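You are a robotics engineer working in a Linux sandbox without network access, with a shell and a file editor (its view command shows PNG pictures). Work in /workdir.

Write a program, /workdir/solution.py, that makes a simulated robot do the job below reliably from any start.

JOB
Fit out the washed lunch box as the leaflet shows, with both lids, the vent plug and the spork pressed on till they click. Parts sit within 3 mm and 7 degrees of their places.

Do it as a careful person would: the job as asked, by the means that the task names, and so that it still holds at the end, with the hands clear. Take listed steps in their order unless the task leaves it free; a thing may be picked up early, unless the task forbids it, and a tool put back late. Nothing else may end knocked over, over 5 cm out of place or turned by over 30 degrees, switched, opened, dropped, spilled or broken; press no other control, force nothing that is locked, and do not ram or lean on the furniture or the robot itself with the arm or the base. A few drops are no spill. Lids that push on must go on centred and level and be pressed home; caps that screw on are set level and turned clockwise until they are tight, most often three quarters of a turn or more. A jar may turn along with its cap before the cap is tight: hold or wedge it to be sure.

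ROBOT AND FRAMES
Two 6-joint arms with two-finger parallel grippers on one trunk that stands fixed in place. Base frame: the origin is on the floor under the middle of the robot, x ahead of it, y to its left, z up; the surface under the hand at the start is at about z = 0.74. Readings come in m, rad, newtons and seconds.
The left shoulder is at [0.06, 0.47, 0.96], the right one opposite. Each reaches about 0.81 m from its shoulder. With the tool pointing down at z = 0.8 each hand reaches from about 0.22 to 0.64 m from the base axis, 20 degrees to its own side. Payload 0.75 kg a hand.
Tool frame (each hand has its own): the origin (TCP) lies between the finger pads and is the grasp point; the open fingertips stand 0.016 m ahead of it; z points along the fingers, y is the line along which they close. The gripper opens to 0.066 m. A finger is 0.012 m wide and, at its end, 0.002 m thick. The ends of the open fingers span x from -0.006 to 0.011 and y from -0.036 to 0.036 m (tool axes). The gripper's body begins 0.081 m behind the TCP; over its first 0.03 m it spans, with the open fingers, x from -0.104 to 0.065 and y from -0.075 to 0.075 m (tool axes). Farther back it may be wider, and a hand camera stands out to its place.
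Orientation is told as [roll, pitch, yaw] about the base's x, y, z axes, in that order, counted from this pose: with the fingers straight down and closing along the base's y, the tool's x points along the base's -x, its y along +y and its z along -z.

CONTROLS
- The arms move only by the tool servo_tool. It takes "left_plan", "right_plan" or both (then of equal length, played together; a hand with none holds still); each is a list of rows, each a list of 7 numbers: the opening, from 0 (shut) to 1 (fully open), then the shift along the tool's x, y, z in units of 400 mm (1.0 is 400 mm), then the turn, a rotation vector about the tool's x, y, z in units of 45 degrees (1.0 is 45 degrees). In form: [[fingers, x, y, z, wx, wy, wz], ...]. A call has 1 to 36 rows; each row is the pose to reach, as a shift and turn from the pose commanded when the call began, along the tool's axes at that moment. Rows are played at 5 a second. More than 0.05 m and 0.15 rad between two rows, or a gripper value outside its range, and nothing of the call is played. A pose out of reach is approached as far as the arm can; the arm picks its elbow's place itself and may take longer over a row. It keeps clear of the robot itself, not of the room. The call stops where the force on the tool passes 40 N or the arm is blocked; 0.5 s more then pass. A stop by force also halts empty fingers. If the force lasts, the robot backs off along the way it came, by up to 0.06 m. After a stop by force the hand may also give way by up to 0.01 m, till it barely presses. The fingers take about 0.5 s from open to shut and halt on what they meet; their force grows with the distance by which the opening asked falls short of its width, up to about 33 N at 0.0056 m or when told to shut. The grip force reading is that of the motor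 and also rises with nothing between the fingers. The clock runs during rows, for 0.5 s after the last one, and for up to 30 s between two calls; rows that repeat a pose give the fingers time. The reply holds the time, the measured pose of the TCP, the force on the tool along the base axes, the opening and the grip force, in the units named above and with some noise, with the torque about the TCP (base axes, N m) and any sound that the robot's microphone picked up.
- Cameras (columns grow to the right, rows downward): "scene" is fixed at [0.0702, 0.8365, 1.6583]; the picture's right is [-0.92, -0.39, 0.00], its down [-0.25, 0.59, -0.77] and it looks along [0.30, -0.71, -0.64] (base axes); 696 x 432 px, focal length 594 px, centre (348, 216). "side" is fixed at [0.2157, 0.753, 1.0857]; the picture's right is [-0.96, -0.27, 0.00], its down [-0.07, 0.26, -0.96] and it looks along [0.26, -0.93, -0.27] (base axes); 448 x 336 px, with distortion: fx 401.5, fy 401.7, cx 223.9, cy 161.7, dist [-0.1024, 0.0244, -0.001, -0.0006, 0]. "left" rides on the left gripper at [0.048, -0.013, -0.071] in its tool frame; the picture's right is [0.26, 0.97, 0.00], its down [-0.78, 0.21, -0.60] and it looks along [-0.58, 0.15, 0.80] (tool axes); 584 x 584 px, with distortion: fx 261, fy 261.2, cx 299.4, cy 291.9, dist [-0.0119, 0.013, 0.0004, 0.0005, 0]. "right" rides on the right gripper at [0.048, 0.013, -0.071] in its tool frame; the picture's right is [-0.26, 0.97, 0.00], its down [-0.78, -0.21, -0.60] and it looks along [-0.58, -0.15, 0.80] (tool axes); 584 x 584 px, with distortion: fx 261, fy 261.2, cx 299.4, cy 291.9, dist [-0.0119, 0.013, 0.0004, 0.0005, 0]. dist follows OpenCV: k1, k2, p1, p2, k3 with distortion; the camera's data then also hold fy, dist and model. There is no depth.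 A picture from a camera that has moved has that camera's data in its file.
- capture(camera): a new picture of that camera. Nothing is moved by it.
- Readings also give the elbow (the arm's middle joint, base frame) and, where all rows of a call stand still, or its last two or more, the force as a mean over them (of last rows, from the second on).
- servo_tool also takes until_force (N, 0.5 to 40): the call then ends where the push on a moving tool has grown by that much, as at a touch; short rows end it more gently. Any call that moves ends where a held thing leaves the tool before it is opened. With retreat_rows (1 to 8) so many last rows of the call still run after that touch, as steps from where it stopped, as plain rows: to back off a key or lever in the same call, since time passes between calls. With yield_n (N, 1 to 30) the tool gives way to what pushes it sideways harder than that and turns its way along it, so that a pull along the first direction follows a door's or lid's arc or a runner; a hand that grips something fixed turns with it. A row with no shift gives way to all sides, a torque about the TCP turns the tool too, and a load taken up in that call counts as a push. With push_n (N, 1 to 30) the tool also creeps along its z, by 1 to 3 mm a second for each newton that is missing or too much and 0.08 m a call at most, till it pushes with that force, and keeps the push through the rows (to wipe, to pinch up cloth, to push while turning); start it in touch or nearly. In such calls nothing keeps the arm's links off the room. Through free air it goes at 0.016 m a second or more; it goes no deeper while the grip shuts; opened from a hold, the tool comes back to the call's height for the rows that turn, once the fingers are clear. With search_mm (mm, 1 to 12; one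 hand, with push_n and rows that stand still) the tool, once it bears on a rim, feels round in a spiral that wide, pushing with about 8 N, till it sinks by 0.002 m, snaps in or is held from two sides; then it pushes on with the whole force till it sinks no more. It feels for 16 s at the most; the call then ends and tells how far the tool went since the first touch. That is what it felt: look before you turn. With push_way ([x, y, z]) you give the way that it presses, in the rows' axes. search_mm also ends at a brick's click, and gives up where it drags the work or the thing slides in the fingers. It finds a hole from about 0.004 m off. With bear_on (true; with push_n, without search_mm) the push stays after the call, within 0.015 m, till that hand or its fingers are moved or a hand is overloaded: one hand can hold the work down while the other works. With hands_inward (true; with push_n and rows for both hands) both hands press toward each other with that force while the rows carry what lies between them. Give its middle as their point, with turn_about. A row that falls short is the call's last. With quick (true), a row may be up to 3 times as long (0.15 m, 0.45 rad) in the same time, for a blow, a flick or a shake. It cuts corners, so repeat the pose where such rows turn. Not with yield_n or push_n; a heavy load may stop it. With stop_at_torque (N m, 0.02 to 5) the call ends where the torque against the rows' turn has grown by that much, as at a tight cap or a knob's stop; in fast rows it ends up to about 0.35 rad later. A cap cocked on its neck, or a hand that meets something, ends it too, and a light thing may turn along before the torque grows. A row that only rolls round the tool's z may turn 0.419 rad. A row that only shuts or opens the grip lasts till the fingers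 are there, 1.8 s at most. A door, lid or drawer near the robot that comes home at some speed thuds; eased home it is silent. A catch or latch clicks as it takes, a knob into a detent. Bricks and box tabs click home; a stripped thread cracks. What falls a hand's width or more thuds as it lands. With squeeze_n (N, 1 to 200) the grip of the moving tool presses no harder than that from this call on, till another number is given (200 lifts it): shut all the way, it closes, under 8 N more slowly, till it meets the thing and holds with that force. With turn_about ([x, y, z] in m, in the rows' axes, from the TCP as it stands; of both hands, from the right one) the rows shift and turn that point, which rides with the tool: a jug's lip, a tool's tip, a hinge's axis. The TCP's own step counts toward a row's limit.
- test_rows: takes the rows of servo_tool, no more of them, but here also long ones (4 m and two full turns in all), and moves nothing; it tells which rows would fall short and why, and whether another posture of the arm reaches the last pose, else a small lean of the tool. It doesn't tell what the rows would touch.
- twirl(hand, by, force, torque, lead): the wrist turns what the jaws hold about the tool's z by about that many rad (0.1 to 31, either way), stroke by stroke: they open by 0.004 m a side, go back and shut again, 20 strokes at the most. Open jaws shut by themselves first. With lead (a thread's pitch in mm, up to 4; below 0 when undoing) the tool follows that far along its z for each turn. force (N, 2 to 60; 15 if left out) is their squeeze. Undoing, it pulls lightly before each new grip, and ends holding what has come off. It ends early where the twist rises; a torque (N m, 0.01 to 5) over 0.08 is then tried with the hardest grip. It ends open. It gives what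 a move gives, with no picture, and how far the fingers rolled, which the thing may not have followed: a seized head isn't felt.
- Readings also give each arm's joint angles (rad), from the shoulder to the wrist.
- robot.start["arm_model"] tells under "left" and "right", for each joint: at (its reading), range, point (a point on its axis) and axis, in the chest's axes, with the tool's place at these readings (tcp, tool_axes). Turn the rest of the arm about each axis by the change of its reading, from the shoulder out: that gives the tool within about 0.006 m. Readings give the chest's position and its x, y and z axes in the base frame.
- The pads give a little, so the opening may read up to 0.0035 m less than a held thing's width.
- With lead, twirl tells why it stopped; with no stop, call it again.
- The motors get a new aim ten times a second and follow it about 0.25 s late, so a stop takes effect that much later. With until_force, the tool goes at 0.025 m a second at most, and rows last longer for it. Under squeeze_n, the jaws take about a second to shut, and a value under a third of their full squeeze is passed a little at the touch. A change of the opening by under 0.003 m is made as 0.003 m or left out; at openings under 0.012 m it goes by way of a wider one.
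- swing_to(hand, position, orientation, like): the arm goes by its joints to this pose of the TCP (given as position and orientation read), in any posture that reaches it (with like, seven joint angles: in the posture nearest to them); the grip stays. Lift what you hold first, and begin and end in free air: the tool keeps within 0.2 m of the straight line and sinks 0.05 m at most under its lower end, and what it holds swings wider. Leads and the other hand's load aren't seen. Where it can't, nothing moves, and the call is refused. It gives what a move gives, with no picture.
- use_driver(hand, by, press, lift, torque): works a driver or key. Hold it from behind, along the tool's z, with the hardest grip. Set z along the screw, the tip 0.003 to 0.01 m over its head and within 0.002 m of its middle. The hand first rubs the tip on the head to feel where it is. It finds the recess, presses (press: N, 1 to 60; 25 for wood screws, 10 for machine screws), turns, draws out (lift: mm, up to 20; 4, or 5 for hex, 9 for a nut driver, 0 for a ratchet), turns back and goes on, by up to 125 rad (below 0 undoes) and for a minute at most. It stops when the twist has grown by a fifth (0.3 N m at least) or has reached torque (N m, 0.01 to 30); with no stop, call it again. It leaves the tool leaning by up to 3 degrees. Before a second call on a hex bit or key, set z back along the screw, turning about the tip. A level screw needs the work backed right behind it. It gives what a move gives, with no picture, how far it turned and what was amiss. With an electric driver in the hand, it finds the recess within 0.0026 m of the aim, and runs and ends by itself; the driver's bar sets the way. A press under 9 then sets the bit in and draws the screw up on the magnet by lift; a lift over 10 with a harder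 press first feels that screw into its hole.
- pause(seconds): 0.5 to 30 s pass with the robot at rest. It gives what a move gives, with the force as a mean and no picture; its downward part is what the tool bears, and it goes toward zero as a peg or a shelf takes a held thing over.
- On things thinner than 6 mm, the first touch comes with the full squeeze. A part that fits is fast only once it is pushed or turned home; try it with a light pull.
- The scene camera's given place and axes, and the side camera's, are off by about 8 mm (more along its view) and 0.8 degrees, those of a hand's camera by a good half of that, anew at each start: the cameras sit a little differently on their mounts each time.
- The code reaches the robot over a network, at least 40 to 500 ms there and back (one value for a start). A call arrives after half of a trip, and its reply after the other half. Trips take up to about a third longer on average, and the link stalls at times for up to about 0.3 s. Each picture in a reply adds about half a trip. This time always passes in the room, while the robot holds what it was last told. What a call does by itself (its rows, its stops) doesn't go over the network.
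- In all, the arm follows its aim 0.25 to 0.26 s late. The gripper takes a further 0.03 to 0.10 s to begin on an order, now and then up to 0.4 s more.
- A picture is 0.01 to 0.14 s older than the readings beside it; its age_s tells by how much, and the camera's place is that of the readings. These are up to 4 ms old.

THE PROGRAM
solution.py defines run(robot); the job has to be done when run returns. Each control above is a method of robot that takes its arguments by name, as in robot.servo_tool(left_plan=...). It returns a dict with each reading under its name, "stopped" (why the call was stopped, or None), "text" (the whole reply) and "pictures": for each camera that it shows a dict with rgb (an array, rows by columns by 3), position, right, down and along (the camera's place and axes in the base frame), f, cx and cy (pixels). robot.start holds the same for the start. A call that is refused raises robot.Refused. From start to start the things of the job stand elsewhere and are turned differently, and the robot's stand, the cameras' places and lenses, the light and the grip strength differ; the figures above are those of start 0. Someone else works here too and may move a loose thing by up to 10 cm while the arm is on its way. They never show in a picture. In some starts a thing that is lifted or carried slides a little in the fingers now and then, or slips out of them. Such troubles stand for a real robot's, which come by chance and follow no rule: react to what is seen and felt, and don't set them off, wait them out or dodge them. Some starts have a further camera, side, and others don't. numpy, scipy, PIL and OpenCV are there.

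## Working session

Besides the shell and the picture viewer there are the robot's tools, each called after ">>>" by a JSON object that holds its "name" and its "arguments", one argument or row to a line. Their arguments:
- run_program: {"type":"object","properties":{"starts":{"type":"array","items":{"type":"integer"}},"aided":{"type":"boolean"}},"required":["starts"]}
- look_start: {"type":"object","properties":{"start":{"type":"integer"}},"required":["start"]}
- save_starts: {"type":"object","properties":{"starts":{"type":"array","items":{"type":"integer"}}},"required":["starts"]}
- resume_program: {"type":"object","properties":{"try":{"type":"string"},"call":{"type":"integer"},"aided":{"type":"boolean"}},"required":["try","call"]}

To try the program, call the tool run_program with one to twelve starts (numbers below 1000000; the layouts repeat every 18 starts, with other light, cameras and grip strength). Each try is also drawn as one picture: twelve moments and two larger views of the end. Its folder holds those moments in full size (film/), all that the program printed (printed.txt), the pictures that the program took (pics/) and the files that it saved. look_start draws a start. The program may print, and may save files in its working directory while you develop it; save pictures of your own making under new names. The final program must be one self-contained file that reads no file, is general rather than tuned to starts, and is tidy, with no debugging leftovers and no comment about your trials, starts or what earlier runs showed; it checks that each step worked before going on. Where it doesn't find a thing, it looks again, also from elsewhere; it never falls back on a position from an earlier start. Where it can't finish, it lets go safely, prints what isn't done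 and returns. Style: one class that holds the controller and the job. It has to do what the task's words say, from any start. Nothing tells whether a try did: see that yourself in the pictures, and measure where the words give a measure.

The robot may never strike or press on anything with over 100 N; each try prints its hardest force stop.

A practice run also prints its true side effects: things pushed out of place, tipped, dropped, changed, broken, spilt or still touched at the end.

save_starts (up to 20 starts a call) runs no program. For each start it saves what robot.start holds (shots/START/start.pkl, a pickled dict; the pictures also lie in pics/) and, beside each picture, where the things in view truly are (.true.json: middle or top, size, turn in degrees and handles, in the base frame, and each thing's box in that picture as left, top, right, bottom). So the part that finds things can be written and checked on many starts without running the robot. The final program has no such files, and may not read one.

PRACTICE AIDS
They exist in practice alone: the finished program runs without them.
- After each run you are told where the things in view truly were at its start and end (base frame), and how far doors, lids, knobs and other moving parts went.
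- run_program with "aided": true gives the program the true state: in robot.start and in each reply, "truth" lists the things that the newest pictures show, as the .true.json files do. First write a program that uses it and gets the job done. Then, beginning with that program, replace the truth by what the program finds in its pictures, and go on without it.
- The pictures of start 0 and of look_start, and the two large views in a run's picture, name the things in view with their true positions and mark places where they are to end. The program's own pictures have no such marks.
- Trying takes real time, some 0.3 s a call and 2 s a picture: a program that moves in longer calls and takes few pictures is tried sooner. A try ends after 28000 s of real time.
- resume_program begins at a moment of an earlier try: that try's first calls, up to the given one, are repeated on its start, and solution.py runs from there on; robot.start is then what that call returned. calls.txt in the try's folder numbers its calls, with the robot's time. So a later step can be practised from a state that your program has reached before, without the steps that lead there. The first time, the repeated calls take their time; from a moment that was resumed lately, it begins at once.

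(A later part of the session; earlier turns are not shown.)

```bash
cd /workdir; cat src/e_plan.py
```

```text
    # ------------------------------------------------------------ planning

    @staticmethod
    def clearance(poses, points, room, scene):
        """How far points that need this room stay from the things when they come down to these poses."""
        least = (apply(poses, points)[..., 2] - room).min(-1) - TABLE + 0.002
        for name, pose in scene.items():
            if norm(poses[..., :2, 3] - pose[:2, 3], axis=-1).min() > 0.28:
                continue
            local = np.float32(apply(inv(pose) @ poses, points))
            for low, high in SHAPES[name].solids:
                radius = 0 if SHAPES[name].symmetry else high[0]
                x, y = (abs(local[..., k] - (low[k] + high[k]) / 2) - (high[k] - low[k]) / 2 + radius for k in (0, 1))
                beside = np.hypot(np.maximum(x, 0), np.maximum(y, 0)) + np.minimum(np.maximum(x, y), 0) - radius
                least = np.minimum(least, (np.maximum(beside, local[..., 2] - high[2]) - room).min(-1))
        return least

    def crowding(self, poses, opening, scene):
        gap = self.clearance(poses, *gripper(opening), scene)
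        return np.where(gap > 0.5 * MM, 3 * ramp(gap, 6 * MM, 0) ** 2, np.inf)

    def strain(self, hand, poses, lift, grips=np.eye(4)):
        """Cost of tool poses, or of grips on things at these poses, and of lifting from them:
        a stretched arm and a leaning tool are clumsy."""
        wrist = (poses[..., :3, :] @ (grips @ (0, 0, -WRIST_TO_TOOL, 1))[..., None])[..., 0]
        wrist -= SHOULDER[hand] + self.arms[hand].errors[6:9]
        stretch = np.maximum(norm(wrist, axis=-1), norm(wrist + (0, 0, lift), axis=-1))
        slant, down = ((poses[..., 2, :] * grips[..., axis]).sum(-1) for axis in (1, 2))
        cost = (np.maximum(stretch - 0.56, 0) / 0.015) ** 2 + 12 * (1 + down) + 200 * slant ** 2
        return np.where((stretch < 0.6) & (down < -0.55) & (abs(slant) < 0.66), cost, np.inf)

    def access(self, hand, tools, lift, opening, scene):
        """Cost of coming down to these tool poses."""
        cost = self.strain(hand, tools, lift)
        near = np.isfinite(cost)
        if near.any():
            tools = tools[near]
            joints = self.joints_for(hand, np.array([tools, raised(tools, lift)]))
            free = ((joints > JOINT_LOW) & (joints < JOINT_HIGH)).all((0, 2)) & (self.body_room(tools) > 0.012)
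            extra = 0.08 * joints[0, :, 5] ** 2 + self.crowding(tools, opening, scene) + self.misgiving(tools)
            cost[near] += np.where(free, extra, np.inf)
        return cost

    def others(self, name):
        return {other: pose for other, pose in self.scene().items() if other != name}

    def grips_at(self, name, pose):
        """Tool poses of each grip on each of a thing's equal turns."""
        return (pose @ SHAPES[name].turns)[:, None] @ self.handling[name].grips

    def pick_cost(self, hand, name):
        """Cost of each grip; of slanting fingers the lower one comes to rest first."""
        how, tools = self.handling[name], self.grips_at(name, self.where[name])
        tools[..., 2, 3] += abs(tools[..., 2, 1]) * how.gap / 2
        return self.access(hand, tools, LIFT, how.width + how.gap, self.others(name))

    def put_cost(self, hand, name, target, lift):
        how = self.handling[name]
        return self.access(hand, self.grips_at(name, target), lift, how.width + how.release, self.others(name))

    def plan(self, name, target, lift, picks):
        """The best way to take a thing to the target with one grip, or None."""
        plans = []
        for hand, pick in picks.items():
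            if np.isfinite(pick).any():
                put = self.put_cost(hand, name, target, lift)
                costs = pick.min(0) + put.min(0)
                best, turns = costs.argmin(), SHAPES[name].turns
                plans.append(SimpleNamespace(
                    hand=hand, cost=costs[best], grip=self.handling[name].grips[best],
                    source=self.where[name] @ turns[pick[:, best].argmin()], turn=turns[put[:, best].argmin()]))
        return min((plan for plan in plans if np.isfinite(plan.cost)), key=lambda plan: plan.cost, default=None)

    def meeting_cost(self, hand, grips):
        """Cost of each grip at each place where the hands can meet: the tool leans toward the other
        hand, and the joints keep off their limits, also when it draws back."""
        tools = MEETINGS @ grips[:, None]
        joints = self.joints_for(hand, np.array([tools, tools @ frame(position=(0, 0, -0.07))]))
        slack = np.minimum(joints - JOINT_LOW, JOINT_HIGH - joints).min((0, -1))
        leaning = (tools[..., 2, 2] < -0.5) & (tools[..., 1, 2] * np.sign(SHOULDER[hand][1]) < -0.4)
        return np.where(leaning & (slack > 0.05), 3 * ramp(slack, 0.4, 0) ** 2 + 0.3 * joints[0, ..., 3] ** 2, np.inf)

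    def plan_passing(self, name):
        """The best way to take a fallen divider by its edges and pass it to the hand that fits it, or None."""
        place, upright, plans = SEATS[name], copy(self), []
        upright.handling = HANDLING
        turns, edges, faces = SHAPES[name].turns, self.handling[name].grips, HANDLING[name].grips
        for giver, taker in (HANDS, HANDS[::-1]):
            pick = self.pick_cost(giver, name)[0] + 8 * edges[:, 0, 2] ** 2
            put = upright.put_cost(taker, name, raised(self.seat_pose(name), place.drop), place.stops[0] - place.drop)
            givings, takings = np.argsort(pick)[:40], np.argsort(put.min(0))[:16]
            giving = pick[givings, None] + self.meeting_cost(giver, edges[givings])
            for turned in turns:
                costs = giving[:, None] + put.min(0)[takings, None] + self.meeting_cost(taker, turned @ faces[takings])
                for index in np.argsort(costs.min(-1), axis=None)[:np.isfinite(costs.min(-1)).sum()]:
                    given, taken = divmod(index, len(takings))
                    if gap_between(edges[givings[given]], turned @ faces[takings[taken]]) > 0.008:
                        plans.append(SimpleNamespace(
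                            hand=giver, cost=costs[given, taken].min(), grip=edges[givings[given]],
                            source=self.where[name], meeting=MEETINGS[costs[given, taken].argmin()], taker=taker,
                            turned=turned, new_grip=faces[takings[taken]], turn=turns[put[:, takings[taken]].argmin()]))
                        break
        return min(plans, key=lambda plan: plan.cost, default=None)

    def plan_fitting(self, name):
        if name in DIVIDERS and self.has_fallen(name):
            return self.plan_passing(name)
        place = SEATS[name]
        return self.plan(name, raised(self.seat_pose(name), place.drop), place.stops[0] - place.drop, self.picks(name))

    def picks(self, name):
        return {hand: self.pick_cost(hand, name) for hand in HANDS}

    def seat_pose(self, name, box=None):
        """Where a part belongs, with the box where it is or at these poses."""
        host = SEATS[name].host
        if host == "box":
            return (self.where["box"] if box is None else box) @ SEATS[name].pose
        return (self.scene()[host] if box is None else self.seat_pose(host, box)) @ SEATS[name].pose

    @staticmethod
    def apart(name, poses, other, pose):
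        """Gap between the footprints of two things, at least."""
        offset = inv(pose) @ poses
        turned, shift = offset[..., :2, :2], offset[..., :2, 3]
        own, theirs = SHAPES[name].size[:2] / 2, SHAPES[other].size[:2] / 2
        along_theirs = abs(shift) - theirs - (abs(turned) @ own if SHAPES[name].symmetry else own)
        along_own = (abs(np.einsum("...ij,...i->...j", turned, shift)) - own
                     - (theirs @ abs(turned) if SHAPES[other].symmetry else theirs))
        return np.maximum(along_theirs, along_own).max(-1)

    def table_spots(self, name, pitch, half_width, yaws):
        """Poses at which a thing stands well on the table and short of the leaflet."""
        x, y, yaw = (values.ravel() for values in np.meshgrid(
            np.arange(0.24, 0.6, pitch), np.arange(-half_width, half_width, pitch), yaws))
        poses = level(x, y, TABLE, yaw)
        corners = grid((-500, 500), (-500, 500), 0) * SHAPES[name].size
        return poses[(apply(inv(self.table_edge) @ poses, corners)[..., 0].min(-1) > 0.012)
                     & (apply(inv(self.leaflet) @ poses, corners)[..., 0].max(-1) < -0.03)]

    def reach_cost(self, hand, name, poses, lift, crowding=0):
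        """Cost of each grip at each of many poses, by the arm's reach alone."""
        grips = SHAPES[name].turns[:, None] @ self.handling[name].grips
        return np.concatenate([(self.strain(hand, batch[:, None, None], lift, grips) + crowding).min(1)
                               for batch in np.array_split(poses, 1 + len(poses) // 200)])

    def fitting_cost(self, name, boxes):
        """Cost of fitting a part with the box at each of these poses; a small part may be put down on the way."""
        order = list(SEATS)
        home = level(0, 0)
        scene = {"box": home, **{part: self.seat_pose(part, home) for part in order[:order.index(name)]}}
        tools = self.grips_at(name, raised(self.seat_pose(name, home), SEATS[name].drop))
        crowding = self.crowding(tools, self.handling[name].width + self.handling[name].release, scene)
        picks = np.array([pick.min(0) for pick in self.picks(name).values()])[:, None]
        puts = np.array([self.reach_cost(hand, name, self.seat_pose(name, boxes), SEATS[name].stops[0], crowding)
                         for hand in HANDS])
        detour = 4 + min(picks.min(), 10) if name in SMALL_PARTS else 30
        return np.minimum((picks + puts).min((0, 2)), np.minimum(detour + puts.min((0, 2)), 60))

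    def rehearse(self, box, in_the_way):
        """Cost of the rest of the job with the box at this pose, with all obstacles and joint limits."""
        future, cost = copy(self), 0
        future.where = {name: pose for name, pose in {**self.where, "box": box}.items() if name not in in_the_way}
        future.fitted = dict(self.fitted)
        for name in (name for name in SEATS if name not in self.fitted):
            place, seat = SEATS[name], future.seat_pose(name)
            puts = np.array([future.put_cost(hand, name, raised(seat, place.drop), place.stops[0] - place.drop).min(0)
                             for hand in HANDS])
            picks = np.zeros_like(puts) if name in in_the_way else np.array([pick.min(0) for pick in future.picks(name).values()])
            detour = 4 + picks.min() + puts.min() if name in SMALL_PARTS else np.inf
            cost += min((picks + puts).min(), detour, 60)
            future.fitted[name] = inv(box) @ seat
            future.where.pop(name, None)
        return cost

    def work_place(self):
        """Where the box should stand for the arms to reach what is left to do, and the parts in the way."""
        boxes = self.table_spots("box", 0.012, 0.13, np.arange(0, 360, 15) * DEG)
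        boxes = np.concatenate([[self.where["box"]], boxes[boxes[:, 0, 3] < 0.5]])
        blocks = {name: self.apart("box", boxes, name, pose) < ROOM.get(name, 0.025)
                  for name, pose in self.where.items() if name != "box"}
        picks = self.picks("box")
        moving = 3 + sum(np.where(block, 4 if name in SMALL_PARTS else np.inf, 0) for name, block in blocks.items())
        moving[0] = 0
        free = np.flatnonzero(np.isfinite(moving))
        cost = moving[free] + sum(self.fitting_cost(name, boxes[free]) for name in SEATS if name not in self.fitted)
        cost[1:] += np.min([(pick.min(0) + self.reach_cost(hand, "box", boxes[free[1:]], LIFT)).min(1)
                            for hand, pick in picks.items()], 0) / 2
        rehearsed = {}
        while len(rehearsed) < 30 and free[cost.argmin()] not in rehearsed:
            index = free[cost.argmin()]
            in_the_way = [name for name, block in blocks.items() if index and block[index]]
            plan = self.plan("box", boxes[index], LIFT, picks) if index else SimpleNamespace(cost=0)
            exact = moving[index] + plan.cost / 2 + self.rehearse(boxes[index], in_the_way) if plan else 500
            offsets = inv(boxes[index]) @ boxes[free]
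            alike = (norm(offsets[:, :2, 3], axis=1) < 0.03) & (abs(yaw_of(offsets)) < 5 * DEG)
            cost[alike] = np.maximum(cost[alike], exact + 0.01 * (free[alike] != index))
            rehearsed[index] = exact, boxes[index] if index else None, in_the_way
        return min(rehearsed.values(), key=lambda entry: entry[0])[1:]

    def free_spots(self, name, box, span):
        """Poses on the table, turned by up to the span, that are clear of everything, and how cramped they are."""
        spots = self.table_spots(name, 0.02, 0.34, np.arange(0, span or 1, 30) * DEG)
        scene = list(self.others(name).items()) + [("box", box)]
        gap = np.min([self.apart(name, spots, other, pose) for other, pose in scene], 0)
        return spots[gap > 0.028], 3 * ramp(gap[gap > 0.028], 0.06, 0.028)

    def resting_place(self, name, box):
        """A free spot to which a small part can be taken, and from which it can be fitted."""
        spots, cost = self.free_spots(name, box, SHAPES[name].symmetry)
        picks, seat = self.picks(name), self.seat_pose(name, box)[None]
        rests = {hand: self.reach_cost(hand, name, spots, LIFT) for hand in HANDS}
        cost += np.min([(picks[hand].min(0) + rests[hand]).min(1) for hand in HANDS], 0)
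        tidy = 10 * ramp(-self.handling[name].grips[:, 2, 2], np.cos(15 * DEG), np.cos(40 * DEG))
        onward = [(rests[hand] + tidy + self.reach_cost(hand, name, seat, SEATS[name].stops[0])).min(1) for hand in HANDS]
        cost += np.minimum(np.min(onward, 0), 20) + 3 * norm(spots[:, :2, 3] - self.scene()[name][:2, 3], axis=1)
        for spot in spots[np.argsort(cost)[:20]]:
            plan = self.plan(name, spot, LIFT, picks)
            if plan:
                return spot, plan
        return None, None

    def supposing(self, name, pose):
        """A copy of the job in which a part lies at this pose."""
        future = copy(self)
        future.where, future.lying, future.handling = dict(self.where), dict(self.lying), dict(self.handling)
        future.lay(name, pose)
        return future

    def prospect(self, name, spot):
        """Cost of going on with a part from this spot: of fitting it, or of taking it to stand it up."""
        future = self.supposing(name, spot)
        if future.has_fallen(name) and name not in DIVIDERS:
            from_the_top = future.handling[name].grips[:, 2, 2] < -0.6
            return min(pick[:, from_the_top].min() for pick in future.picks(name).values())
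        plan = future.plan_fitting(name)
        return min(plan.cost, 20) if plan else np.inf if name in DIVIDERS else 20

    def righting_place(self, name, box):
        """A free spot on which a fallen part can be stood up, or else be laid handily for going on."""
        picks = self.picks(name)
        for tilts in ((90, -90),) if name in DIVIDERS else ((0,), (90,)):
            spots, cost = self.free_spots(name, box, 360 if tilts[0] else SHAPES[name].symmetry)
            spots = np.concatenate([spots @ resting(name, tilt * DEG) for tilt in tilts])
            cost = np.tile(cost, len(tilts)) + 10 * np.maximum(0.34 - spots[:, 0, 3], 0)
            reach = np.min([(picks[hand].min(0) + self.reach_cost(hand, name, spots, LIFT)).min(1) for hand in HANDS], 0)
            order = np.argsort(cost + reach)[:np.isfinite(reach).sum()]
            options = []
            for index in order[np.unique(np.geomspace(1, len(order), 120).astype(int)) - 1] if len(order) else ():
                plan = self.plan(name, spots[index], LIFT, picks)
                total = cost[index] + plan.cost + self.prospect(name, spots[index]) if plan else np.inf
                if np.isfinite(total):
                    options.append((total, spots[index], plan))
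            if options:
                return min(options, key=lambda option: option[0])[1:]
        return None, None

    def plan_dragging(self, name):
        """How to drag a part that cannot be gripped, with the fingertips on its top, to where that is easier; or None."""
        pose, scene, plans = self.where[name], self.others(name), []
        body = grid(*np.linspace(*SHAPES[name].solids[0], 15).T / MM)
        points = apply(pose, body)
        top = np.r_[points[:, :2].mean(0), points[norm(points[:, :2] - points[:, :2].mean(0), axis=1) < 0.004, 2].max()]
        yaws, leans, towards = np.mgrid[0:360:45, 0:46:15, 0:360:45].reshape(3, -1) * DEG
        tools = frame(pointing(yaws, leans, towards), top) @ frame(position=-PAD)
        for way in yaw_of(pose) + np.arange(0, 360, 30) * DEG:
            shifts = frame(position=np.outer(np.linspace(0, DRAG, 5), about(2, way)[:, 0]))
            gaps, end = self.clearance(shifts @ pose, body, 0, scene), shifts[-1] @ np.r_[top, 1]
            if gaps.min() < min(gaps[0], 0) - 0.002 or (inv(self.table_edge) @ end)[0] < 0.04:
                continue
            after = min(30, *(pick.min() for pick in self.supposing(name, shifts[-1] @ pose).picks(name).values()))
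            for hand in HANDS:
                costs = self.access(hand, shifts[::2, None] @ tools, LIFT, 0, scene).max(0)
                plans.append(SimpleNamespace(
                    hand=hand, path=shifts @ tools[costs.argmin()], end=shifts[-1] @ pose,
                    cost=costs.min() + after + 20 * norm(end[:3] - SHOULDER[hand]) - 100 * min(gaps[-1], 0.04)))
        return min((plan for plan in plans if np.isfinite(plan.cost)), key=lambda plan: plan.cost, default=None)

    def racked(self):
        return [name for name in DIVIDERS if name in self.where and name not in self.handled]

    def rack_cost(self, shift):
        """Cost of taking the dividers out of the rack if it were shifted so."""
        racked = {name: shift @ self.where[name] for name in self.racked()}
        scene, cost = {**self.scene(), **racked, "rack": shift @ self.where["rack"]}, 0
        for name, pose in racked.items():
            how, others = self.handling[name], {other: scene[other] for other in scene if other != name}
            cost += min(40, *(self.access(hand, self.grips_at(name, pose), LIFT, how.width + how.gap, others).min()
                              for hand in HANDS))
        return cost

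    def plan_towing(self):
        """How to draw the rack a little nearer by one of its dividers, or None if that gains nothing."""
        plans, still = [], self.rack_cost(np.eye(4))
        around = {name: pose for name, pose in self.where.items() if name not in (*self.racked(), "rack")}
        name = min(self.racked(), key=lambda name: self.where[name][0, 3])
        pose, how = self.where[name], self.handling[name]
        tilts = np.arange(-8, 9, 2) * DEG
        tools = (self.grips_at(name, pose).reshape(-1, 1, 4, 4) @ frame(position=PAD) @ frame(about(0, tilts))
                 @ frame(position=-PAD))
        picks = {hand: (self.access(hand, tools, LIFT, how.width + how.gap, self.others(name)) + 200 * tilts ** 2).ravel()
                 for hand in HANDS}
        tools = tools.reshape(-1, 4, 4)
        for way, yaw in np.mgrid[-40:41:10, -21:22:7].reshape(2, -1).T * (MM, DEG):
            shift = pose @ level(0, way, 0, yaw) @ inv(pose)
            rack = shift @ self.where["rack"]
            offset = inv(self.rack_home) @ rack
            if (norm(offset[:2, 3]) > 0.042 or abs(yaw_of(offset)) > 22 * DEG or rack[0, 3] > self.where["rack"][0, 3]
                    or any(self.apart("rack", rack, other, place) < 0.008 for other, place in around.items())):
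                continue
            gain = still - self.rack_cost(shift) - 20 * abs(way) - 2 * abs(yaw)
            for hand, pick in picks.items() if gain > 3 else ():
                costs = pick + self.access(hand, shift @ tools, LIFT, how.width + how.gap, around)
                plans.append(SimpleNamespace(hand=hand, name=name, grip=inv(pose) @ tools[costs.argmin()],
                                             way=way, yaw=yaw, cost=0.2 * costs.min() - gain))
        return min((plan for plan in plans if plan.cost < 0), key=lambda plan: plan.cost, default=None)
```

```bash
cd /workdir; cat src/f_hand.py
```

```text
    # ------------------------------------------------------------ handling

    def track(self, view, name, radius=0.012):
        """Update a thing's pose from a picture, searching within the radius; tells whether it is there."""
        pose = self.at_rest(name)
        fit = unmoved = self.fit(view, name, pose, UNMOVED)
        if radius and (fit.support < 0.9 or fit.count < 80):
            fits = [self.search(view, name, pose, radius)]
            if max(fit.support, fits[0].support) < 0.8:
                fits += [self.fit(view, name, level(x * MM, y * MM, 0) @ pose) for x in (-5, 5) for y in (-5, 5)]
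            fit = max([unmoved] + fits, key=lambda fit: fit.merit + 4 * (fit is unmoved))
        self.note("track", name, fit.count, fit.support, step_of(inv(self.scene()[name]) @ fit.pose), fit.doubt, fit.bleed, "" if fit is unmoved else "wide")  #dev
        if not self.credible(name, fit):
            return False
        self.record(name, fit.pose)
        return True

    def turned_round(self, view, name):
        """Tell the ends of a part apart by where its colour shows; true if they had been mistaken."""
        if SHAPES[name].symmetry != 360 or name == "box" or self.has_fallen(name):
            return False
        pieces, pose = SHAPES[name].pieces, self.scene()[name]
        flipped = self.fit(view, name, pose @ frame(about(2, np.pi))).pose
        evidence = (2 * ramp(self.colour_map(view, pieces[0].colour, True), 0.1, 0.6) - 1) * (1 - view.fingers)
        scores = [np.sum(evidence * self.paint(view, [apply(inv(self.camera(view)) @ each, piece.points)
                                                      for piece in pieces if piece.colour == pieces[0].colour]))
                  for each in (pose, flipped)]
        self.note("flip", float(scores[0] - scores[1]))  #dev
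        if scores[1] < scores[0] + 10:
            return False
        self.record(name, flipped)
        return True

    def check_grip(self, view, jostled=False):
        """Measure how the held thing lies in the fingers; tells whether it has slid or tilted there."""
        arm, tool = self.arms[view.hand], self.true_pose(view.hand, view.joints)
        pads, believed, fresh = tool @ frame(position=PAD - (0, 0, 0.003)), tool @ inv(arm.grip), not arm.in_view
        if not self.holds(view.hand):
            raise RuntimeError(f"the {arm.held} has slipped out of the fingers")

        def refit(drop, tilt, spread, reaches):
            start = raised(pads, -drop * MM) @ frame(about(1, tilt * DEG))
            fit = self.fit(view, arm.held, start @ inv(pads) @ believed, spread, pivot=start, reaches=reaches)
            fit.merit = fit.count * fit.support * (1 - 0.003 * abs(drop) - 0.005 * abs(tilt) - 0.05 * (drop * tilt != 0))
            return fit

        fit = steady = refit(0, 0, PICKED, (7, 4, 2.5)) if fresh else refit(0, 0, IN_HAND, (3, 2.5))
        if steady.support < 0.8:
            tilts = (0, -4, 4, -8, 8, -14, 14, -22, 22) if jostled or steady.support < 0.4 else (0,)
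            best = max((refit(drop, tilt, PICKED if fresh else SLIPPED, (4, 2.5))
                        for drop in (0, 3, 6, 9, 12, -3, -6) for tilt in tilts), key=lambda fit: fit.merit)
            slip = step_of(inv(pads) @ best.pose @ inv(believed) @ pads)
            self.note("  other", best.count, best.support, slip)  #dev
            if (best.support > max(0.7, steady.support + 0.1) and best.count > max(0.75 * arm.in_view, steady.count)
                    and (fresh or norm(slip[:3]) > 2.5 * MM or abs(slip[4]) > 3 * DEG)):
                fit = best
        self.note("grip", arm.held, steady.count, steady.support, steady.step, steady.bleed, "" if fit is steady else "SLID")  #dev
        if fit.support < 0.25:
            raise RuntimeError(f"the {arm.held} lies askew in the fingers")
        if fit.support > 0.7 and (fresh or fit is not steady or norm(fit.step[3:]) > 0.9 * DEG):
            spin = 0 if SHAPES[arm.held].symmetry else yaw_of(inv(believed) @ fit.pose)
            arm.grip, arm.in_view = frame(about(2, spin)) @ inv(fit.pose) @ tool, fit.count
        return fit is not steady

    def holds(self, hand):
        return self.reading[hand + "_width"] > 0.8 * MM

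    def straddle(self, hand, name, grip):
        """Bring the open fingers down on both sides of a thing; returns the tool's goal."""
        goal, how = self.where[name] @ grip, self.handling[name]
        self.travel(hand, raised(goal, SAFE_HEIGHT - goal[2, 3]))
        self.set_opening(hand, how.width + how.gap)
        self.move(hand, raised(goal, LIFT))
        view = self.look(hand)
        if not self.track(view, name) or self.turned_round(view, name):
            raise RuntimeError(f"the {name} does not lie as expected")
        goal = self.where[name] @ grip
        self.approach(hand, raised(goal, LIFT - 0.012), 2 * MM)
        if not self.lower(hand, goal, 1 * MM) and self.miss(hand)[2] < -0.0035 - abs(goal[2, 1]) * how.gap / 2:
            raise RuntimeError(f"the fingers do not get down beside the {name}")
        if how.sink:
            self.lower(hand, raised(goal, -how.sink), 3 * MM, 0.002)
        else:
            self.relax(hand)
        return goal

    def close_on(self, hand, name, grip, goal):
        """Shut the fingers, which are meant to be at the goal, and take the thing to be held with this grip."""
        arm, how = self.arms[hand], self.handling[name]
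        along = (inv(goal) @ self.tool(hand))[:3, 3] * (1, 0, 1)
        width = self.set_opening(hand, 0)
        tilt = turn_of((inv(goal) @ self.tool(hand))[:3, :3])[1]
        self.note("closed", width / MM, np.r_[along], tilt / DEG, self.reading[hand + "_gripper_force"])  #dev
        if abs(width - how.width + MM) > 2 * MM + how.sink / 3:
            raise RuntimeError(f"the fingers did not close on the {name}")
        arm.held, arm.grip, arm.in_view = name, grip @ frame(about(1, tilt), along), 0

    def pick(self, name, plan):
        hand, arm = plan.hand, self.arms[plan.hand]
        self.lying[name] = self.lying.get(name, np.eye(4)) @ inv(self.where[name]) @ plan.source
        self.where[name] = plan.source
        self.handled.add(name)
        goal = self.straddle(hand, name, plan.grip)
        self.close_on(hand, name, plan.grip, goal)
        arm.source = self.where.pop(name)
        self.rise(hand, LIFT)
        arm.goal = raised(goal, LIFT)
        self.check_grip(self.look(hand))

    def draw_back(self, hand, opening):
        """Open the fingers in free air, and draw the tool back along its own axis."""
        self.set_opening(hand, opening)
        self.rise(hand, 0.07, axes=self.tool(hand)[:3, :3] @ DOWN)
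        self.arms[hand].goal = self.tool(hand)

    def pass_on(self, name, plan):
        """Hold out a divider that is held by its edges, and take it by its tab with the other hand."""
        giver, taker, opening = self.arms[plan.hand], self.arms[plan.taker], HANDLING[name].width + 0.025
        self.carry(plan.hand, plan.meeting)
        self.check_grip(self.look(plan.hand))
        self.set_opening(plan.taker, opening)
        grip = plan.turned @ plan.new_grip
        try:
            self.move(plan.taker, *(self.scene()[name] @ grip @ frame(position=(0, 0, -back)) for back in (0.07, 0.035)))
            fit = self.search(self.look(plan.taker), name, self.scene()[name], 0.012, spread=PASSED)
            self.note("passed", fit.count, fit.support, step_of(inv(self.scene()[name]) @ fit.pose), fit.doubt, self.miss(plan.taker))  #dev
            if fit.support < 0.4:
                raise RuntimeError(f"the {name} is not seen in the other hand")
            goal = fit.pose @ grip
            if not self.lower(plan.taker, goal, 1 * MM, 0.01, goal[:3, :3] @ DOWN):
                raise RuntimeError(f"the fingers do not get round the {name}")
            self.relax(plan.taker)
            self.handling[name] = HANDLING[name]
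            self.close_on(plan.taker, name, plan.new_grip, goal)
        except RuntimeError:
            self.handling[name] = RIGHTING[name]
            self.draw_back(plan.taker, opening)
            raise
        giver.held = giver.grip = None
        spots, cost = self.free_spots(name, self.where["box"], 360)
        taker.source = spots[np.argmin(cost + self.access(plan.taker, spots @ taker.grip, LIFT, opening, self.others(name)))]
        self.draw_back(plan.hand, RIGHTING[name].width + RIGHTING[name].release)
        self.make_way(plan.taker)
        self.check_grip(self.look(plan.taker))

    def carry(self, hand, target):
        """Take the held thing over the top of everything to above the target, turning it on the way."""
        arm, shoulder = self.arms[hand], SHOULDER[hand]
        start, goal = arm.goal, target @ arm.grip
        height = max(SAFE_HEIGHT - 0.02, goal[2, 3] + 0.012)
        first, last = (self.joints_for(hand, pose) for pose in (start, goal))
        swing = yaw_of(goal[:, 1:]) - yaw_of(start[:, 1:])
        tilt = turn_of(about(2, swing) @ start[:3, :3] @ goal[:3, :3].T)
        rough = (last - first)[0] - (last - first)[5]
        swing = rough + wrap(swing - rough)
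        share = np.linspace(0, 1, 4 + int(max(abs(swing), norm(tilt)) / 0.2))
        ends = [complex(*(pose[:2, 3] - shoulder[:2])) for pose in (start, goal)]
        spots = ends[0] * (ends[1] / ends[0]) ** share
        poses = frame(about(2, swing * (share - 1)) @ turn(np.outer(1 - share, tilt)) @ goal[:3, :3],
                      np.c_[spots.real + shoulder[0], spots.imag + shoulder[1], np.full(len(share), height)])
        self.make_way(hand)
        self.move(hand, *(self.within_reach(hand, pose) for pose in poses))

    def track_veiled_box(self, view, afresh):
        """Update the box's pose from its outline, which shows faintly through the held lid."""
        seen_from, box = inv(self.camera(view)) @ self.scene()["lid"], flatten(self.where["box"], TABLE)
        opaque = self.paint(view, [apply(seen_from, piece.points) for piece in SHAPES["lid"].pieces])
        view.fingers = view.fingers | cv2.dilate(opaque, np.ones((21, 21), np.uint8))
        shifts = (0, -5 * MM, 5 * MM) if afresh else (0,)
        fit = max((self.fit_pieces(view, VEILED_BOX, box @ level(x, y, 0), STANDING if afresh else UNMOVED,
                                   self.others("box"), reaches=(8 if afresh else 4, 4, 2.5))
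                   for x in shifts for y in shifts), key=lambda fit: fit.merit)
        self.note("veiled", fit.count, fit.support, step_of(inv(self.where["box"]) @ fit.pose), fit.doubt, fit.bleed)  #dev
        if not self.credible("box", fit) or fit.doubt[:2].max() > 0.6 * MM:
            return False
        self.where["box"] = fit.pose
        return True

    def beacon(self):
        """The thing by which the box is located."""
        return "lid" if "lid" in self.fitted else "box"

    def sight(self, hand, afresh=False, jostled=False):
        """Look at the held part and its host; tells whether the part has slid in the fingers.
        Close to its place the part may hide the host."""
        view, name = self.look(hand), self.arms[hand].held
        slid, host = self.check_grip(view, jostled), self.beacon()
        close = (self.scene()[name] - self.seat_pose(name))[2, 3] < SEATS[name].stops[0] - 0.008
        if name == "lid":
            seen = close or self.track_veiled_box(view, afresh) or not afresh
        else:
            seen = self.track(view, host, 0 if close else 0.03 if afresh else 0.012) or close
        if not seen:
            raise RuntimeError(f"the {host} is not where it was")
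        return slid

    def line_up(self, hand, offset, height, tolerance, jostled=False):
        """Hold the part at this height over its place, as the camera sees the two."""
        arm = self.arms[hand]
        for _ in range(4):
            self.approach(hand, raised(self.seat_pose(arm.held) @ offset, height) @ arm.grip, tolerance)
            self.sight(hand, jostled=jostled)
            arm.goal = raised(self.seat_pose(arm.held) @ offset, height) @ arm.grip
            miss = self.miss(hand)
            self.note("line up", height / MM, miss)  #dev
            if norm(miss[:2]) < 2.5 * tolerance and norm(miss[3:]) < 3 * DEG:
                self.lower(hand, arm.goal, tolerance)
                return
        raise RuntimeError(f"the {arm.held} does not line up with its place")

    def height_over_seat(self, hand):
        """How far the held part's underside is above its place; a tilt counts for a little,
        as the part may give in the fingers."""
        name = self.arms[hand].held
        corners = grid((-500, 500), (-500, 500), 0) * SHAPES[name].size
        heights = apply(inv(self.seat_pose(name)) @ self.scene()[name], corners)[:, 2]
        return min(heights.max(), heights.mean() + 0.0012 + 0.1 * (name in DIVIDERS))

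    def slide_in(self, hand, offset, jostled):
        """Bring the part down to its place, looking on the way; tells whether it got there."""
        arm, place = self.arms[hand], SEATS[self.arms[hand].held]

        def goal(height, skew=0.0):
            return raised(self.seat_pose(arm.held) @ offset @ frame(about(2, skew)), height) @ arm.grip

        if place.skew:
            skew = max((-place.skew, place.skew), key=lambda skew: self.slack(hand, goal(place.stops[0], skew)))
            self.line_up(hand, offset @ frame(about(2, skew)), place.stops[0], 1 * MM, jostled)
            if not self.lower(hand, goal(place.stops[1], skew), 1 * MM, 0.005) or self.sight(hand):
                return False
            self.move(hand, goal(place.stops[1]))
            if self.sight(hand):
                return False
            self.lower(hand, goal(place.stops[1]), 0.6 * MM, 0.003)
            if self.lower(hand, goal(0.03), 1.5 * MM, 0.003):
                self.lower(hand, goal(place.drop or -0.008), 3 * MM, 0.005)
        else:
            self.line_up(hand, offset, place.stops[0], 1.5 * MM, jostled)
            self.line_up(hand, offset, place.stops[1], 0.7 * MM)
            self.lower(hand, goal(-0.008), 3 * MM, 0.003)
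            self.check_grip(self.look(hand), jostled=True)
        self.note("sunk", self.height_over_seat(hand) / MM, step_of(inv(self.seat_pose(arm.held) @ offset) @ self.scene()[arm.held]))  #dev
        return self.height_over_seat(hand) < place.within

    def press(self, hand, most, travel):
        """Push down, harder and harder and yielding to the sides, till it clicks or the tool has sunk too far."""
        arm, snaps, start = self.arms[hand], self.snaps, self.tool(hand)[2, 3]
        give = jacobian(hand, self.joints(hand), self.working_point(hand))[:3] / STIFFNESS
        for _ in range(20):
            *sideways, upward = self.reading[hand + "_wrist_force"]
            wanted = most - upward
            if self.snaps > snaps or wanted < 1 or self.tool(hand)[2, 3] < start - travel:
                break
            push = np.r_[0.6 * np.array(sideways), -min(wanted, 5 if wanted > 14 else 2.5)]
            if not self.follow(hand, [arm.aim + push @ give]):
                break
            self.note("  press", self.miss(hand), self.reading[hand + "_wrist_force"])  #dev
        self.relax(hand)

    def release(self, hand):
        """Let go and draw the hand up."""
        arm, how = self.arms[hand], self.handling[self.arms[hand].held]
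        self.relax(hand)
        arm.held = arm.grip = None
        self.set_opening(hand, how.width + how.release)
        self.rise(hand, 0.045)
        arm.goal = raised(arm.goal, 0.045)

    def push_home(self, name):
        """Press with the fingertips on the top of a part that has entered its place; a round one is
        kept level by holding them apart."""
        tools, opening = self.scene()[name] @ PRESSING[name], 0 if SHAPES[name].symmetry else 0.4 * SHAPES[name].size[0]
        costs = {hand: self.access(hand, tools, LIFT, opening, self.others(name)) + 8 * ramp(-tools[:, 2, 2], 1, 0.7)
                 + 0.2 * norm(tools - self.arms[hand].goal, axis=(1, 2)) for hand in HANDS}
        hand = min(costs, key=lambda hand: costs[hand].min())
        if np.isinf(costs[hand].min()):
            raise RuntimeError(f"the {name} cannot be pressed")
        arm, spot, snaps = self.arms[hand], PRESSING[name][costs[hand].argmin()], self.snaps
        self.pushes[name] += 1
        self.set_opening(hand, opening)
        self.travel(hand, raised(self.scene()[name] @ spot, LIFT))
        if not self.track(self.look(hand), self.beacon()):
            raise RuntimeError(f"the {self.beacon()} is not where it was")
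        goal = self.scene()[name] @ spot
        self.approach(hand, raised(goal, 0.009), 1 * MM)
        self.lower(hand, raised(goal, -0.008 - SEATS[name].drop), 3 * MM, 0.003)
        if self.miss(hand)[2] < -0.012 - SEATS[name].drop - SEATS[name].within:
            raise RuntimeError(f"something is in the way over the {name}")
        self.press(hand, 38 if SEATS[name].clicks else 10, 0.006)
        self.rise(hand, LIFT)
        arm.goal = raised(goal, LIFT)
        if self.snaps > snaps:
            self.clicked.add(name)

    def click_in(self, hand, retried):
        """Press the held part on; tells whether it has clicked, or after a retry is at least deep
        enough to stay by itself."""
        snaps = self.snaps
        self.press(hand, 34, self.height_over_seat(hand) + 0.003)
        if self.snaps == snaps:
            self.check_grip(self.look(hand), jostled=True)
        return self.snaps > snaps or (retried and self.height_over_seat(hand) < 0.0045)

    def insert(self, hand, name, turned):
        place, snaps = SEATS[name], self.snaps
        for attempt, (x, y) in enumerate(((0, 0), (0, 0), (0, 1.5), (0, -1.5), (1.5, 0), (-1.5, 0))):
            if not attempt or name == "lid":
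                hover = raised(self.seat_pose(name) @ turned, place.stops[0])
                aside = 0.04 * (hover @ self.arms[hand].grip)[:3, 0] * (1, 1, 0) * (name == "lid")
                self.carry(hand, frame(position=aside) @ hover)
                self.sight(hand, afresh=True, jostled=attempt > 0)
            entered = self.slide_in(hand, level(x * MM, y * MM, 0) @ turned, attempt > 0)
            if self.snaps > snaps or (entered and (not place.clicks or self.click_in(hand, attempt > 0))):
                break
            self.note("BLOCKED")  #dev
            self.rise(hand, place.stops[0] + 0.008 - (self.scene()[name] - self.seat_pose(name))[2, 3])
        else:
            raise RuntimeError(f"the {name} does not go into its place")
        self.release(hand)
        self.fitted[name], self.pushes[name] = inv(self.where["box"]) @ self.seat_pose(name), 0
        if self.snaps > snaps:
            self.clicked.add(name)
        self.note("snaps", self.snaps - snaps)  #dev

    def measure(self, name, roll=0.0):
        """Look how a part lies in its place; tells whether it is there. A divider, which may have
        jammed in its guides, is looked at from the side."""
        seat, jams = self.seat_pose(name), [(0, 0)]
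        target = seat[:3, 3] + (0, 0, 0.03)
        hand = min(HANDS, key=lambda hand: norm(target - self.arms[hand].goal[:3, 3]))
        if name in DIVIDERS:
            outward = target - SHOULDER[hand]
            target = target - 0.08 * np.sign(outward @ seat[:3, 1]) * np.cos(roll) * seat[:3, 1]
            roll = wrap(2 * (yaw_of(seat) - np.arctan2(outward[1], outward[0]))) / 2
            jams += [(height, tilt) for height in (3, 6, 9, 12, 16) for tilt in (0, -5, 5)]
        view = self.look_at(hand, target, 0.17, roll=roll)
        if not self.track(view, self.beacon(), 0.03):
            raise RuntimeError(f"the {self.beacon()} is not where it was")
        seat = self.seat_pose(name)
        fits = [self.fit(view, name, raised(seat, height * MM) @ frame(about(1, tilt * DEG)),
                         GUIDED if name in DIVIDERS else SEATED, reaches=(4, 3, 2.5)) for height, tilt in jams]
        if name not in DIVIDERS:
            fits.append(self.search(view, name, seat, 0.015, spread=SEATED * (4, 4, 1, 1, 1, 3)))
        fit = max(fits, key=lambda fit: fit.merit * (1.15 if fit is fits[0] else 1))
        self.note("measure", name, fits[0].count, fits[0].support, fit.count, fit.support, step_of(inv(seat) @ fit.pose), fit.doubt)  #dev
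        if fit.support < 0.4 or fit.count < 12:
            return False
        if name not in self.clicked:
            self.fitted[name] = inv(self.where["box"]) @ fit.pose
        return True

    def is_near_seat(self, name, shift, height, angle):
        """Whether a part is within this shift, height and angle of its place."""
        offsets = inv(self.seat_pose(name) @ SHAPES[name].turns) @ self.scene()[name]
        twist = abs(yaw_of(offsets)).min() if SHAPES[name].symmetry else 0
        return (norm(offsets[0, :2, 3]) < shift and abs(offsets[0, 2, 3]) < height
                and np.hypot(twist, lean_of(offsets[0])) < angle)

    def set_down(self, hand, target):
        """Lower the held thing from above the target till it rests, and let it go."""
        name, goal = self.arms[hand].held, target @ self.arms[hand].grip
        self.approach(hand, raised(goal, 0.008), 2 * MM)
        self.lower(hand, raised(goal, -0.008), 4 * MM, 0.003)
        self.release(hand)
        self.lay(name, target)

    def shift(self, name, target, plan):
        """Take a thing to another place on the table, and see where it has come to rest."""
        self.pick(name, plan)
        self.carry(plan.hand, target @ plan.turn)
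        self.check_grip(self.look(plan.hand))
        self.set_down(plan.hand, target @ plan.turn)
        if name in RIGHTING or not self.track(self.look(plan.hand), name):
            self.locate(name)

    def drag(self, name):
        """Slide a part along under the shut fingertips, and see where it has come to rest."""
        plan = self.plan_dragging(name)
        if not plan:
            raise RuntimeError(f"there is no way to move the {name}")
        self.note("===== drag", name, plan.hand, plan.cost, plan.path[0, :3, 3], plan.path[-1, :3, 3], lean_of(plan.path[0]) / DEG)  #dev
        hand, arm = plan.hand, self.arms[plan.hand]
        self.set_opening(hand, 0)
        self.travel(hand, raised(plan.path[0], LIFT))
        self.handled.add(name)
        self.lower(hand, raised(plan.path[0], 0.006), 2 * MM)
        self.lower(hand, raised(plan.path[0], -0.006), 4 * MM, 0.003)
        self.note("  on top", self.miss(hand), self.reading[hand + "_wrist_force"])  #dev
        for pose in raised(plan.path[1:], -0.01 - self.miss(hand)[2]):
            self.move(hand, pose)
            self.note("  dragged", self.miss(hand), self.reading[hand + "_wrist_force"])  #dev
        self.where[name] = plan.end
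        self.relax(hand)
        self.rise(hand, LIFT)
        arm.goal = raised(arm.goal, LIFT)
        self.set_opening(hand, FULL_OPENING)
        self.locate(name)

    def tow(self, plan):
        """Draw the rack along by a divider that stands between its pegs."""
        hand, arm, how = plan.hand, self.arms[plan.hand], self.handling[plan.name]
        self.straddle(hand, plan.name, plan.grip)
        start = self.where[plan.name]
        width = self.set_opening(hand, 0)
        self.note("tow", width / MM, plan.way / MM, plan.yaw / DEG)  #dev
        if self.holds(hand):
            self.rise(hand, 0.004)
            for share in (0.25, 0.5, 0.75, 1):
                self.move(hand, start @ level(0, share * plan.way, 0.004, share * plan.yaw) @ plan.grip)
                self.note("  towed", self.miss(hand), self.reading[hand + "_wrist_force"])  #dev
            self.lower(hand, raised(arm.goal, -0.004), 4 * MM, 0.003)
            shift = flatten(self.tool(hand) @ inv(plan.grip), start[2, 3]) @ inv(start)
            self.where.update({name: shift @ self.where[name] for name in (*self.racked(), "rack")})
        self.relax(hand)
        self.set_opening(hand, how.width + how.gap)
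        self.rise(hand, LIFT)
        arm.goal = raised(arm.goal, LIFT)
```

```bash
cd /workdir; cat src/g_job.py; cat tools/stub.py tools/stub_fix.py tools/stub_drop.py tools/build.sh tools/clean.py
```

```text
    # ------------------------------------------------------------ the job

    def bring_rack_in_reach(self):
        for _ in range(2):
            if "rack" not in self.where or self.rack_cost(np.eye(4)) < 5:
                return
            for name in ("rack", *self.racked()):
                self.locate(name)
            self.rack_home = self.where["rack"] if self.rack_home is None else self.rack_home
            plan = self.plan_towing()
            if not plan:
                return
            self.tow(plan)

    def put_aside(self, name, box):
        """Take a part to a spot that is handy for going on with it, and clear of the box's place."""
        spot, plan = (self.righting_place if self.has_fallen(name) else self.resting_place)(name, box)
        if not plan:
            return self.drag(name)
        self.note("===== aside", name, plan.hand, plan.cost, spot[:3, 3], lean_of(spot) / DEG, lean_of(plan.grip) / DEG)  #dev
        self.shift(name, spot, plan)

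    def arrange(self):
        """Bring the rack and the box to where the arms can work with them."""
        self.bring_rack_in_reach()
        place, in_the_way = self.work_place()
        if place is None:
            return
        for name in in_the_way:
            self.locate(name)
            self.put_aside(name, place)
        self.locate("box")
        plan = self.plan("box", place, LIFT, self.picks("box"))
        if not plan:
            raise RuntimeError("the box is out of reach")
        self.shift("box", place, plan)

    def prepare(self, name):
        """Plan how to fit a part, standing it up and moving it or the box first where that is needed."""
        for _ in range(3):
            if self.has_fallen(name):
                plan = self.plan_passing(name) if name in DIVIDERS else None
                if plan:
                    return plan
                self.put_aside(name, self.where["box"])
        if self.has_fallen(name):
            raise RuntimeError(f"the {name} does not stay upright")
        plan = self.plan_fitting(name)
        if name in SMALL_PARTS and (not plan or plan.cost > 6):
            self.put_aside(name, self.where["box"])
            if self.has_fallen(name):
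                raise RuntimeError(f"the {name} has fallen over")
            plan = self.plan_fitting(name)
        if not plan:
            self.arrange()
            plan = self.plan_fitting(name)
        if not plan:
            raise RuntimeError(f"the {name} is out of reach")
        return plan

    def sits(self, name):
        return name in self.clicked if SEATS[name].clicks else self.is_near_seat(name, 2.5 * MM, 2.5 * MM, 5 * DEG)

    def has_entered(self, name):
        return name in PRESSING and self.is_near_seat(name, 3.5 * MM, SEATS[name].within + 2 * MM, 10 * DEG)

    def fit_part(self, name):
        """Put a part in, press it home where that is needed, and see that it sits. One that does not
        yield to pressing is taken out and put in anew."""
        if name not in self.fitted:
            self.locate(name)
            if self.sits(name) or self.has_entered(name) and not (self.pushes[name] > 1 and self.plan_fitting(name)):
                self.fitted[name] = inv(self.where["box"]) @ self.where.pop(name)
        if name not in self.fitted:
            plan = self.prepare(name)
            self.note("=====", name, plan.hand, plan.cost, np.degrees(np.arcsin(plan.grip[2, 0])))  #dev
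            self.pick(name, plan)
            if self.has_fallen(name):
                self.pass_on(name, plan)
            self.insert(next(hand for hand in HANDS if self.arms[hand].held), name, plan.turn)
        for pushes in range(3):
            if not (self.measure(name) or self.measure(name, np.pi) or name in self.clicked):
                break
            if self.sits(name):
                self.fitted[name] = inv(self.where["box"]) @ self.seat_pose(name)
                self.done.append(name)
                return
            if pushes == 2 or not self.has_entered(name):
                break
            self.push_home(name)
        self.lay(name, self.where["box"] @ self.fitted.pop(name))
        raise RuntimeError(f"the {name} does not sit in its place")

    def let_go(self):
        """After a setback, draw the hands up, and put back what is still held."""
        for hand, arm in self.arms.items():
            if arm.held and not self.holds(hand):
                name, arm.held = arm.held, None
                self.lay(name, flatten(self.tool(hand) @ inv(arm.grip), TABLE))
            if not arm.held:
                self.set_opening(hand, min(self.reading[hand + "_width"] + 0.01, FULL_OPENING))
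            if self.tool(hand)[2, 3] < SAFE_HEIGHT - 0.04:
                self.rise(hand, 0.04)
                arm.goal = self.tool(hand)
            if arm.held:
                self.carry(hand, arm.source)
                self.set_down(hand, arm.source)

    def persist(self, step, *arguments):
        for attempt in range(7):
            try:
                if attempt:
                    self.let_go()
                    self.locate(self.beacon())
                return step(*arguments)
            except (RuntimeError, self.robot.Refused) as setback:
                print(f"Setback: {setback}")
                self.mishaps += [arm.goal for arm in self.arms.values()]
                if "is not to be found" in str(setback): raise  #dev
        raise RuntimeError("too many setbacks")

    def run(self):
        try:
            self.survey()
            self.stage("survey")  #dev
            self.persist(self.arrange)
            self.stage("arrange")  #dev
            for name in SEATS:
                self.persist(self.fit_part, name)
                self.stage(name)  #dev
            print("The lunch box is fitted out.")
        except (RuntimeError, self.robot.Refused) as trouble:
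            print(f"Given up, {trouble}. Not done:", ", ".join(name for name in SEATS if name not in self.done))
        self.withdraw()

    def withdraw(self):
        """Get both hands empty and clear of the table."""
        for _ in range(3):
            try:
                self.let_go()
                for hand in HANDS:
                    self.transfer(hand, PARKED[hand])
                return
            except (RuntimeError, self.robot.Refused) as setback:
                print(f"Setback: {setback}")
import sys; sys.path.insert(0,'/workdir/tools')
from devjob import *
def run(robot): full(robot)
import sys; sys.path.insert(0,'/workdir/tools')
from devjob import *
def body(J,T):
    n=T.marks[max(T.marks)]['label'].split('dropped ')[-1]
    if hasattr(J,'shaken'): J.shaken.add(n)
    if SEATS[n].host=='lid': J.beacon=lambda:'lid' if any(a.held for a in J.arms.values()) or n in J.fitted else 'box'
    for a in range(3):
        try:
            J.let_go()
            if n in('plug','pot lid'):
                J.locate(n);print('NOW',tinfo(T,n),lean_of(J.where[n])/DEG)
                for _ in range(4):
                    if not J.has_fallen(n): break
                    J.put_aside(n,J.where['box']);print('NOW',tinfo(T,n),lean_of(J.where[n])/DEG)
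            else:
                J.locate(n);print('NOW',tinfo(T,n),lean_of(J.where[n])/DEG);J.fit_part(n);J.stage(n)
            break
        except RuntimeError as e: print('Setback:',n,e);print('NOW',tinfo(T,n));J.mishaps+=[a.goal for a in J.arms.values()];mark(J,T,'dropped '+n)
def run(robot): full(robot,find_mark(robot,'055','06','07'),body)
import sys; sys.path.insert(0,'/workdir/tools')
from devjob import *
def body(J,T):
    J.survey();J.persist(J.arrange);mark(J,T,'arrange')
    rng=np.random.default_rng(int(abs(T.start['left_position'][0])*1e6))
    for n in ('pot','pot lid','spork','ice pack','plug'):
        for rep in range(3 if n in('pot','pot lid','spork') else 1):
            try:
                J.locate(n)
                plan=J.plan(n,raised(J.where[n],0),LIFT,J.picks(n))
                if not plan: print('no plan',n);break
                J.pick(n,plan);src=J.arms[plan.hand].source
                tgt=raised(J.seat_pose(n,J.where['box']),.06) if rep==0 else raised(frame(position=np.r_[rng.uniform(-.06,.0),np.sign(src[1,3])*rng.uniform(-.05,.15),0])@src,.06)
                drop_in_carry(J,plan.hand,tgt@plan.turn,int(rng.integers(4,7)))
            except RuntimeError as e: print('Setback',e)
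            J.let_go();J.look_at(plan.hand,J.where[n][:3,3],.3)
            print('FELL',n,tinfo(T,n),(inv(T.true('box'))@T.true(n))[:2,3]/MM)
            if tinfo(T,n)['tilt']>20: break
        mark(J,T,'dropped '+n)
def run(robot): full(robot,None,body)
cd /workdir/src; cat $(ls [a-z]*_*.py | sort -t_ -k1,1) > /workdir/tools/job.py
"""the self-contained program"""
import re
s=open('/workdir/tools/job.py').read()
s=re.sub(r'        return self\.view_of\(hand, picture.*#dev\n\n    def view_of.*#dev\n','',s)
s=re.sub(r'        return self\.judge\(.*#dev\n\n    def judge.*#dev\n','',s)
s=''.join(l for l in s.splitlines(True) if not l.rstrip().endswith('#dev'))
s=re.sub(r'\n{3,}(?=    )','\n\n',s)
s=s.rstrip()+'\n\n\ndef run(robot):\n    LunchBoxJob(robot).run()\n'
open('/workdir/tools/final.py','w').write(s)
```

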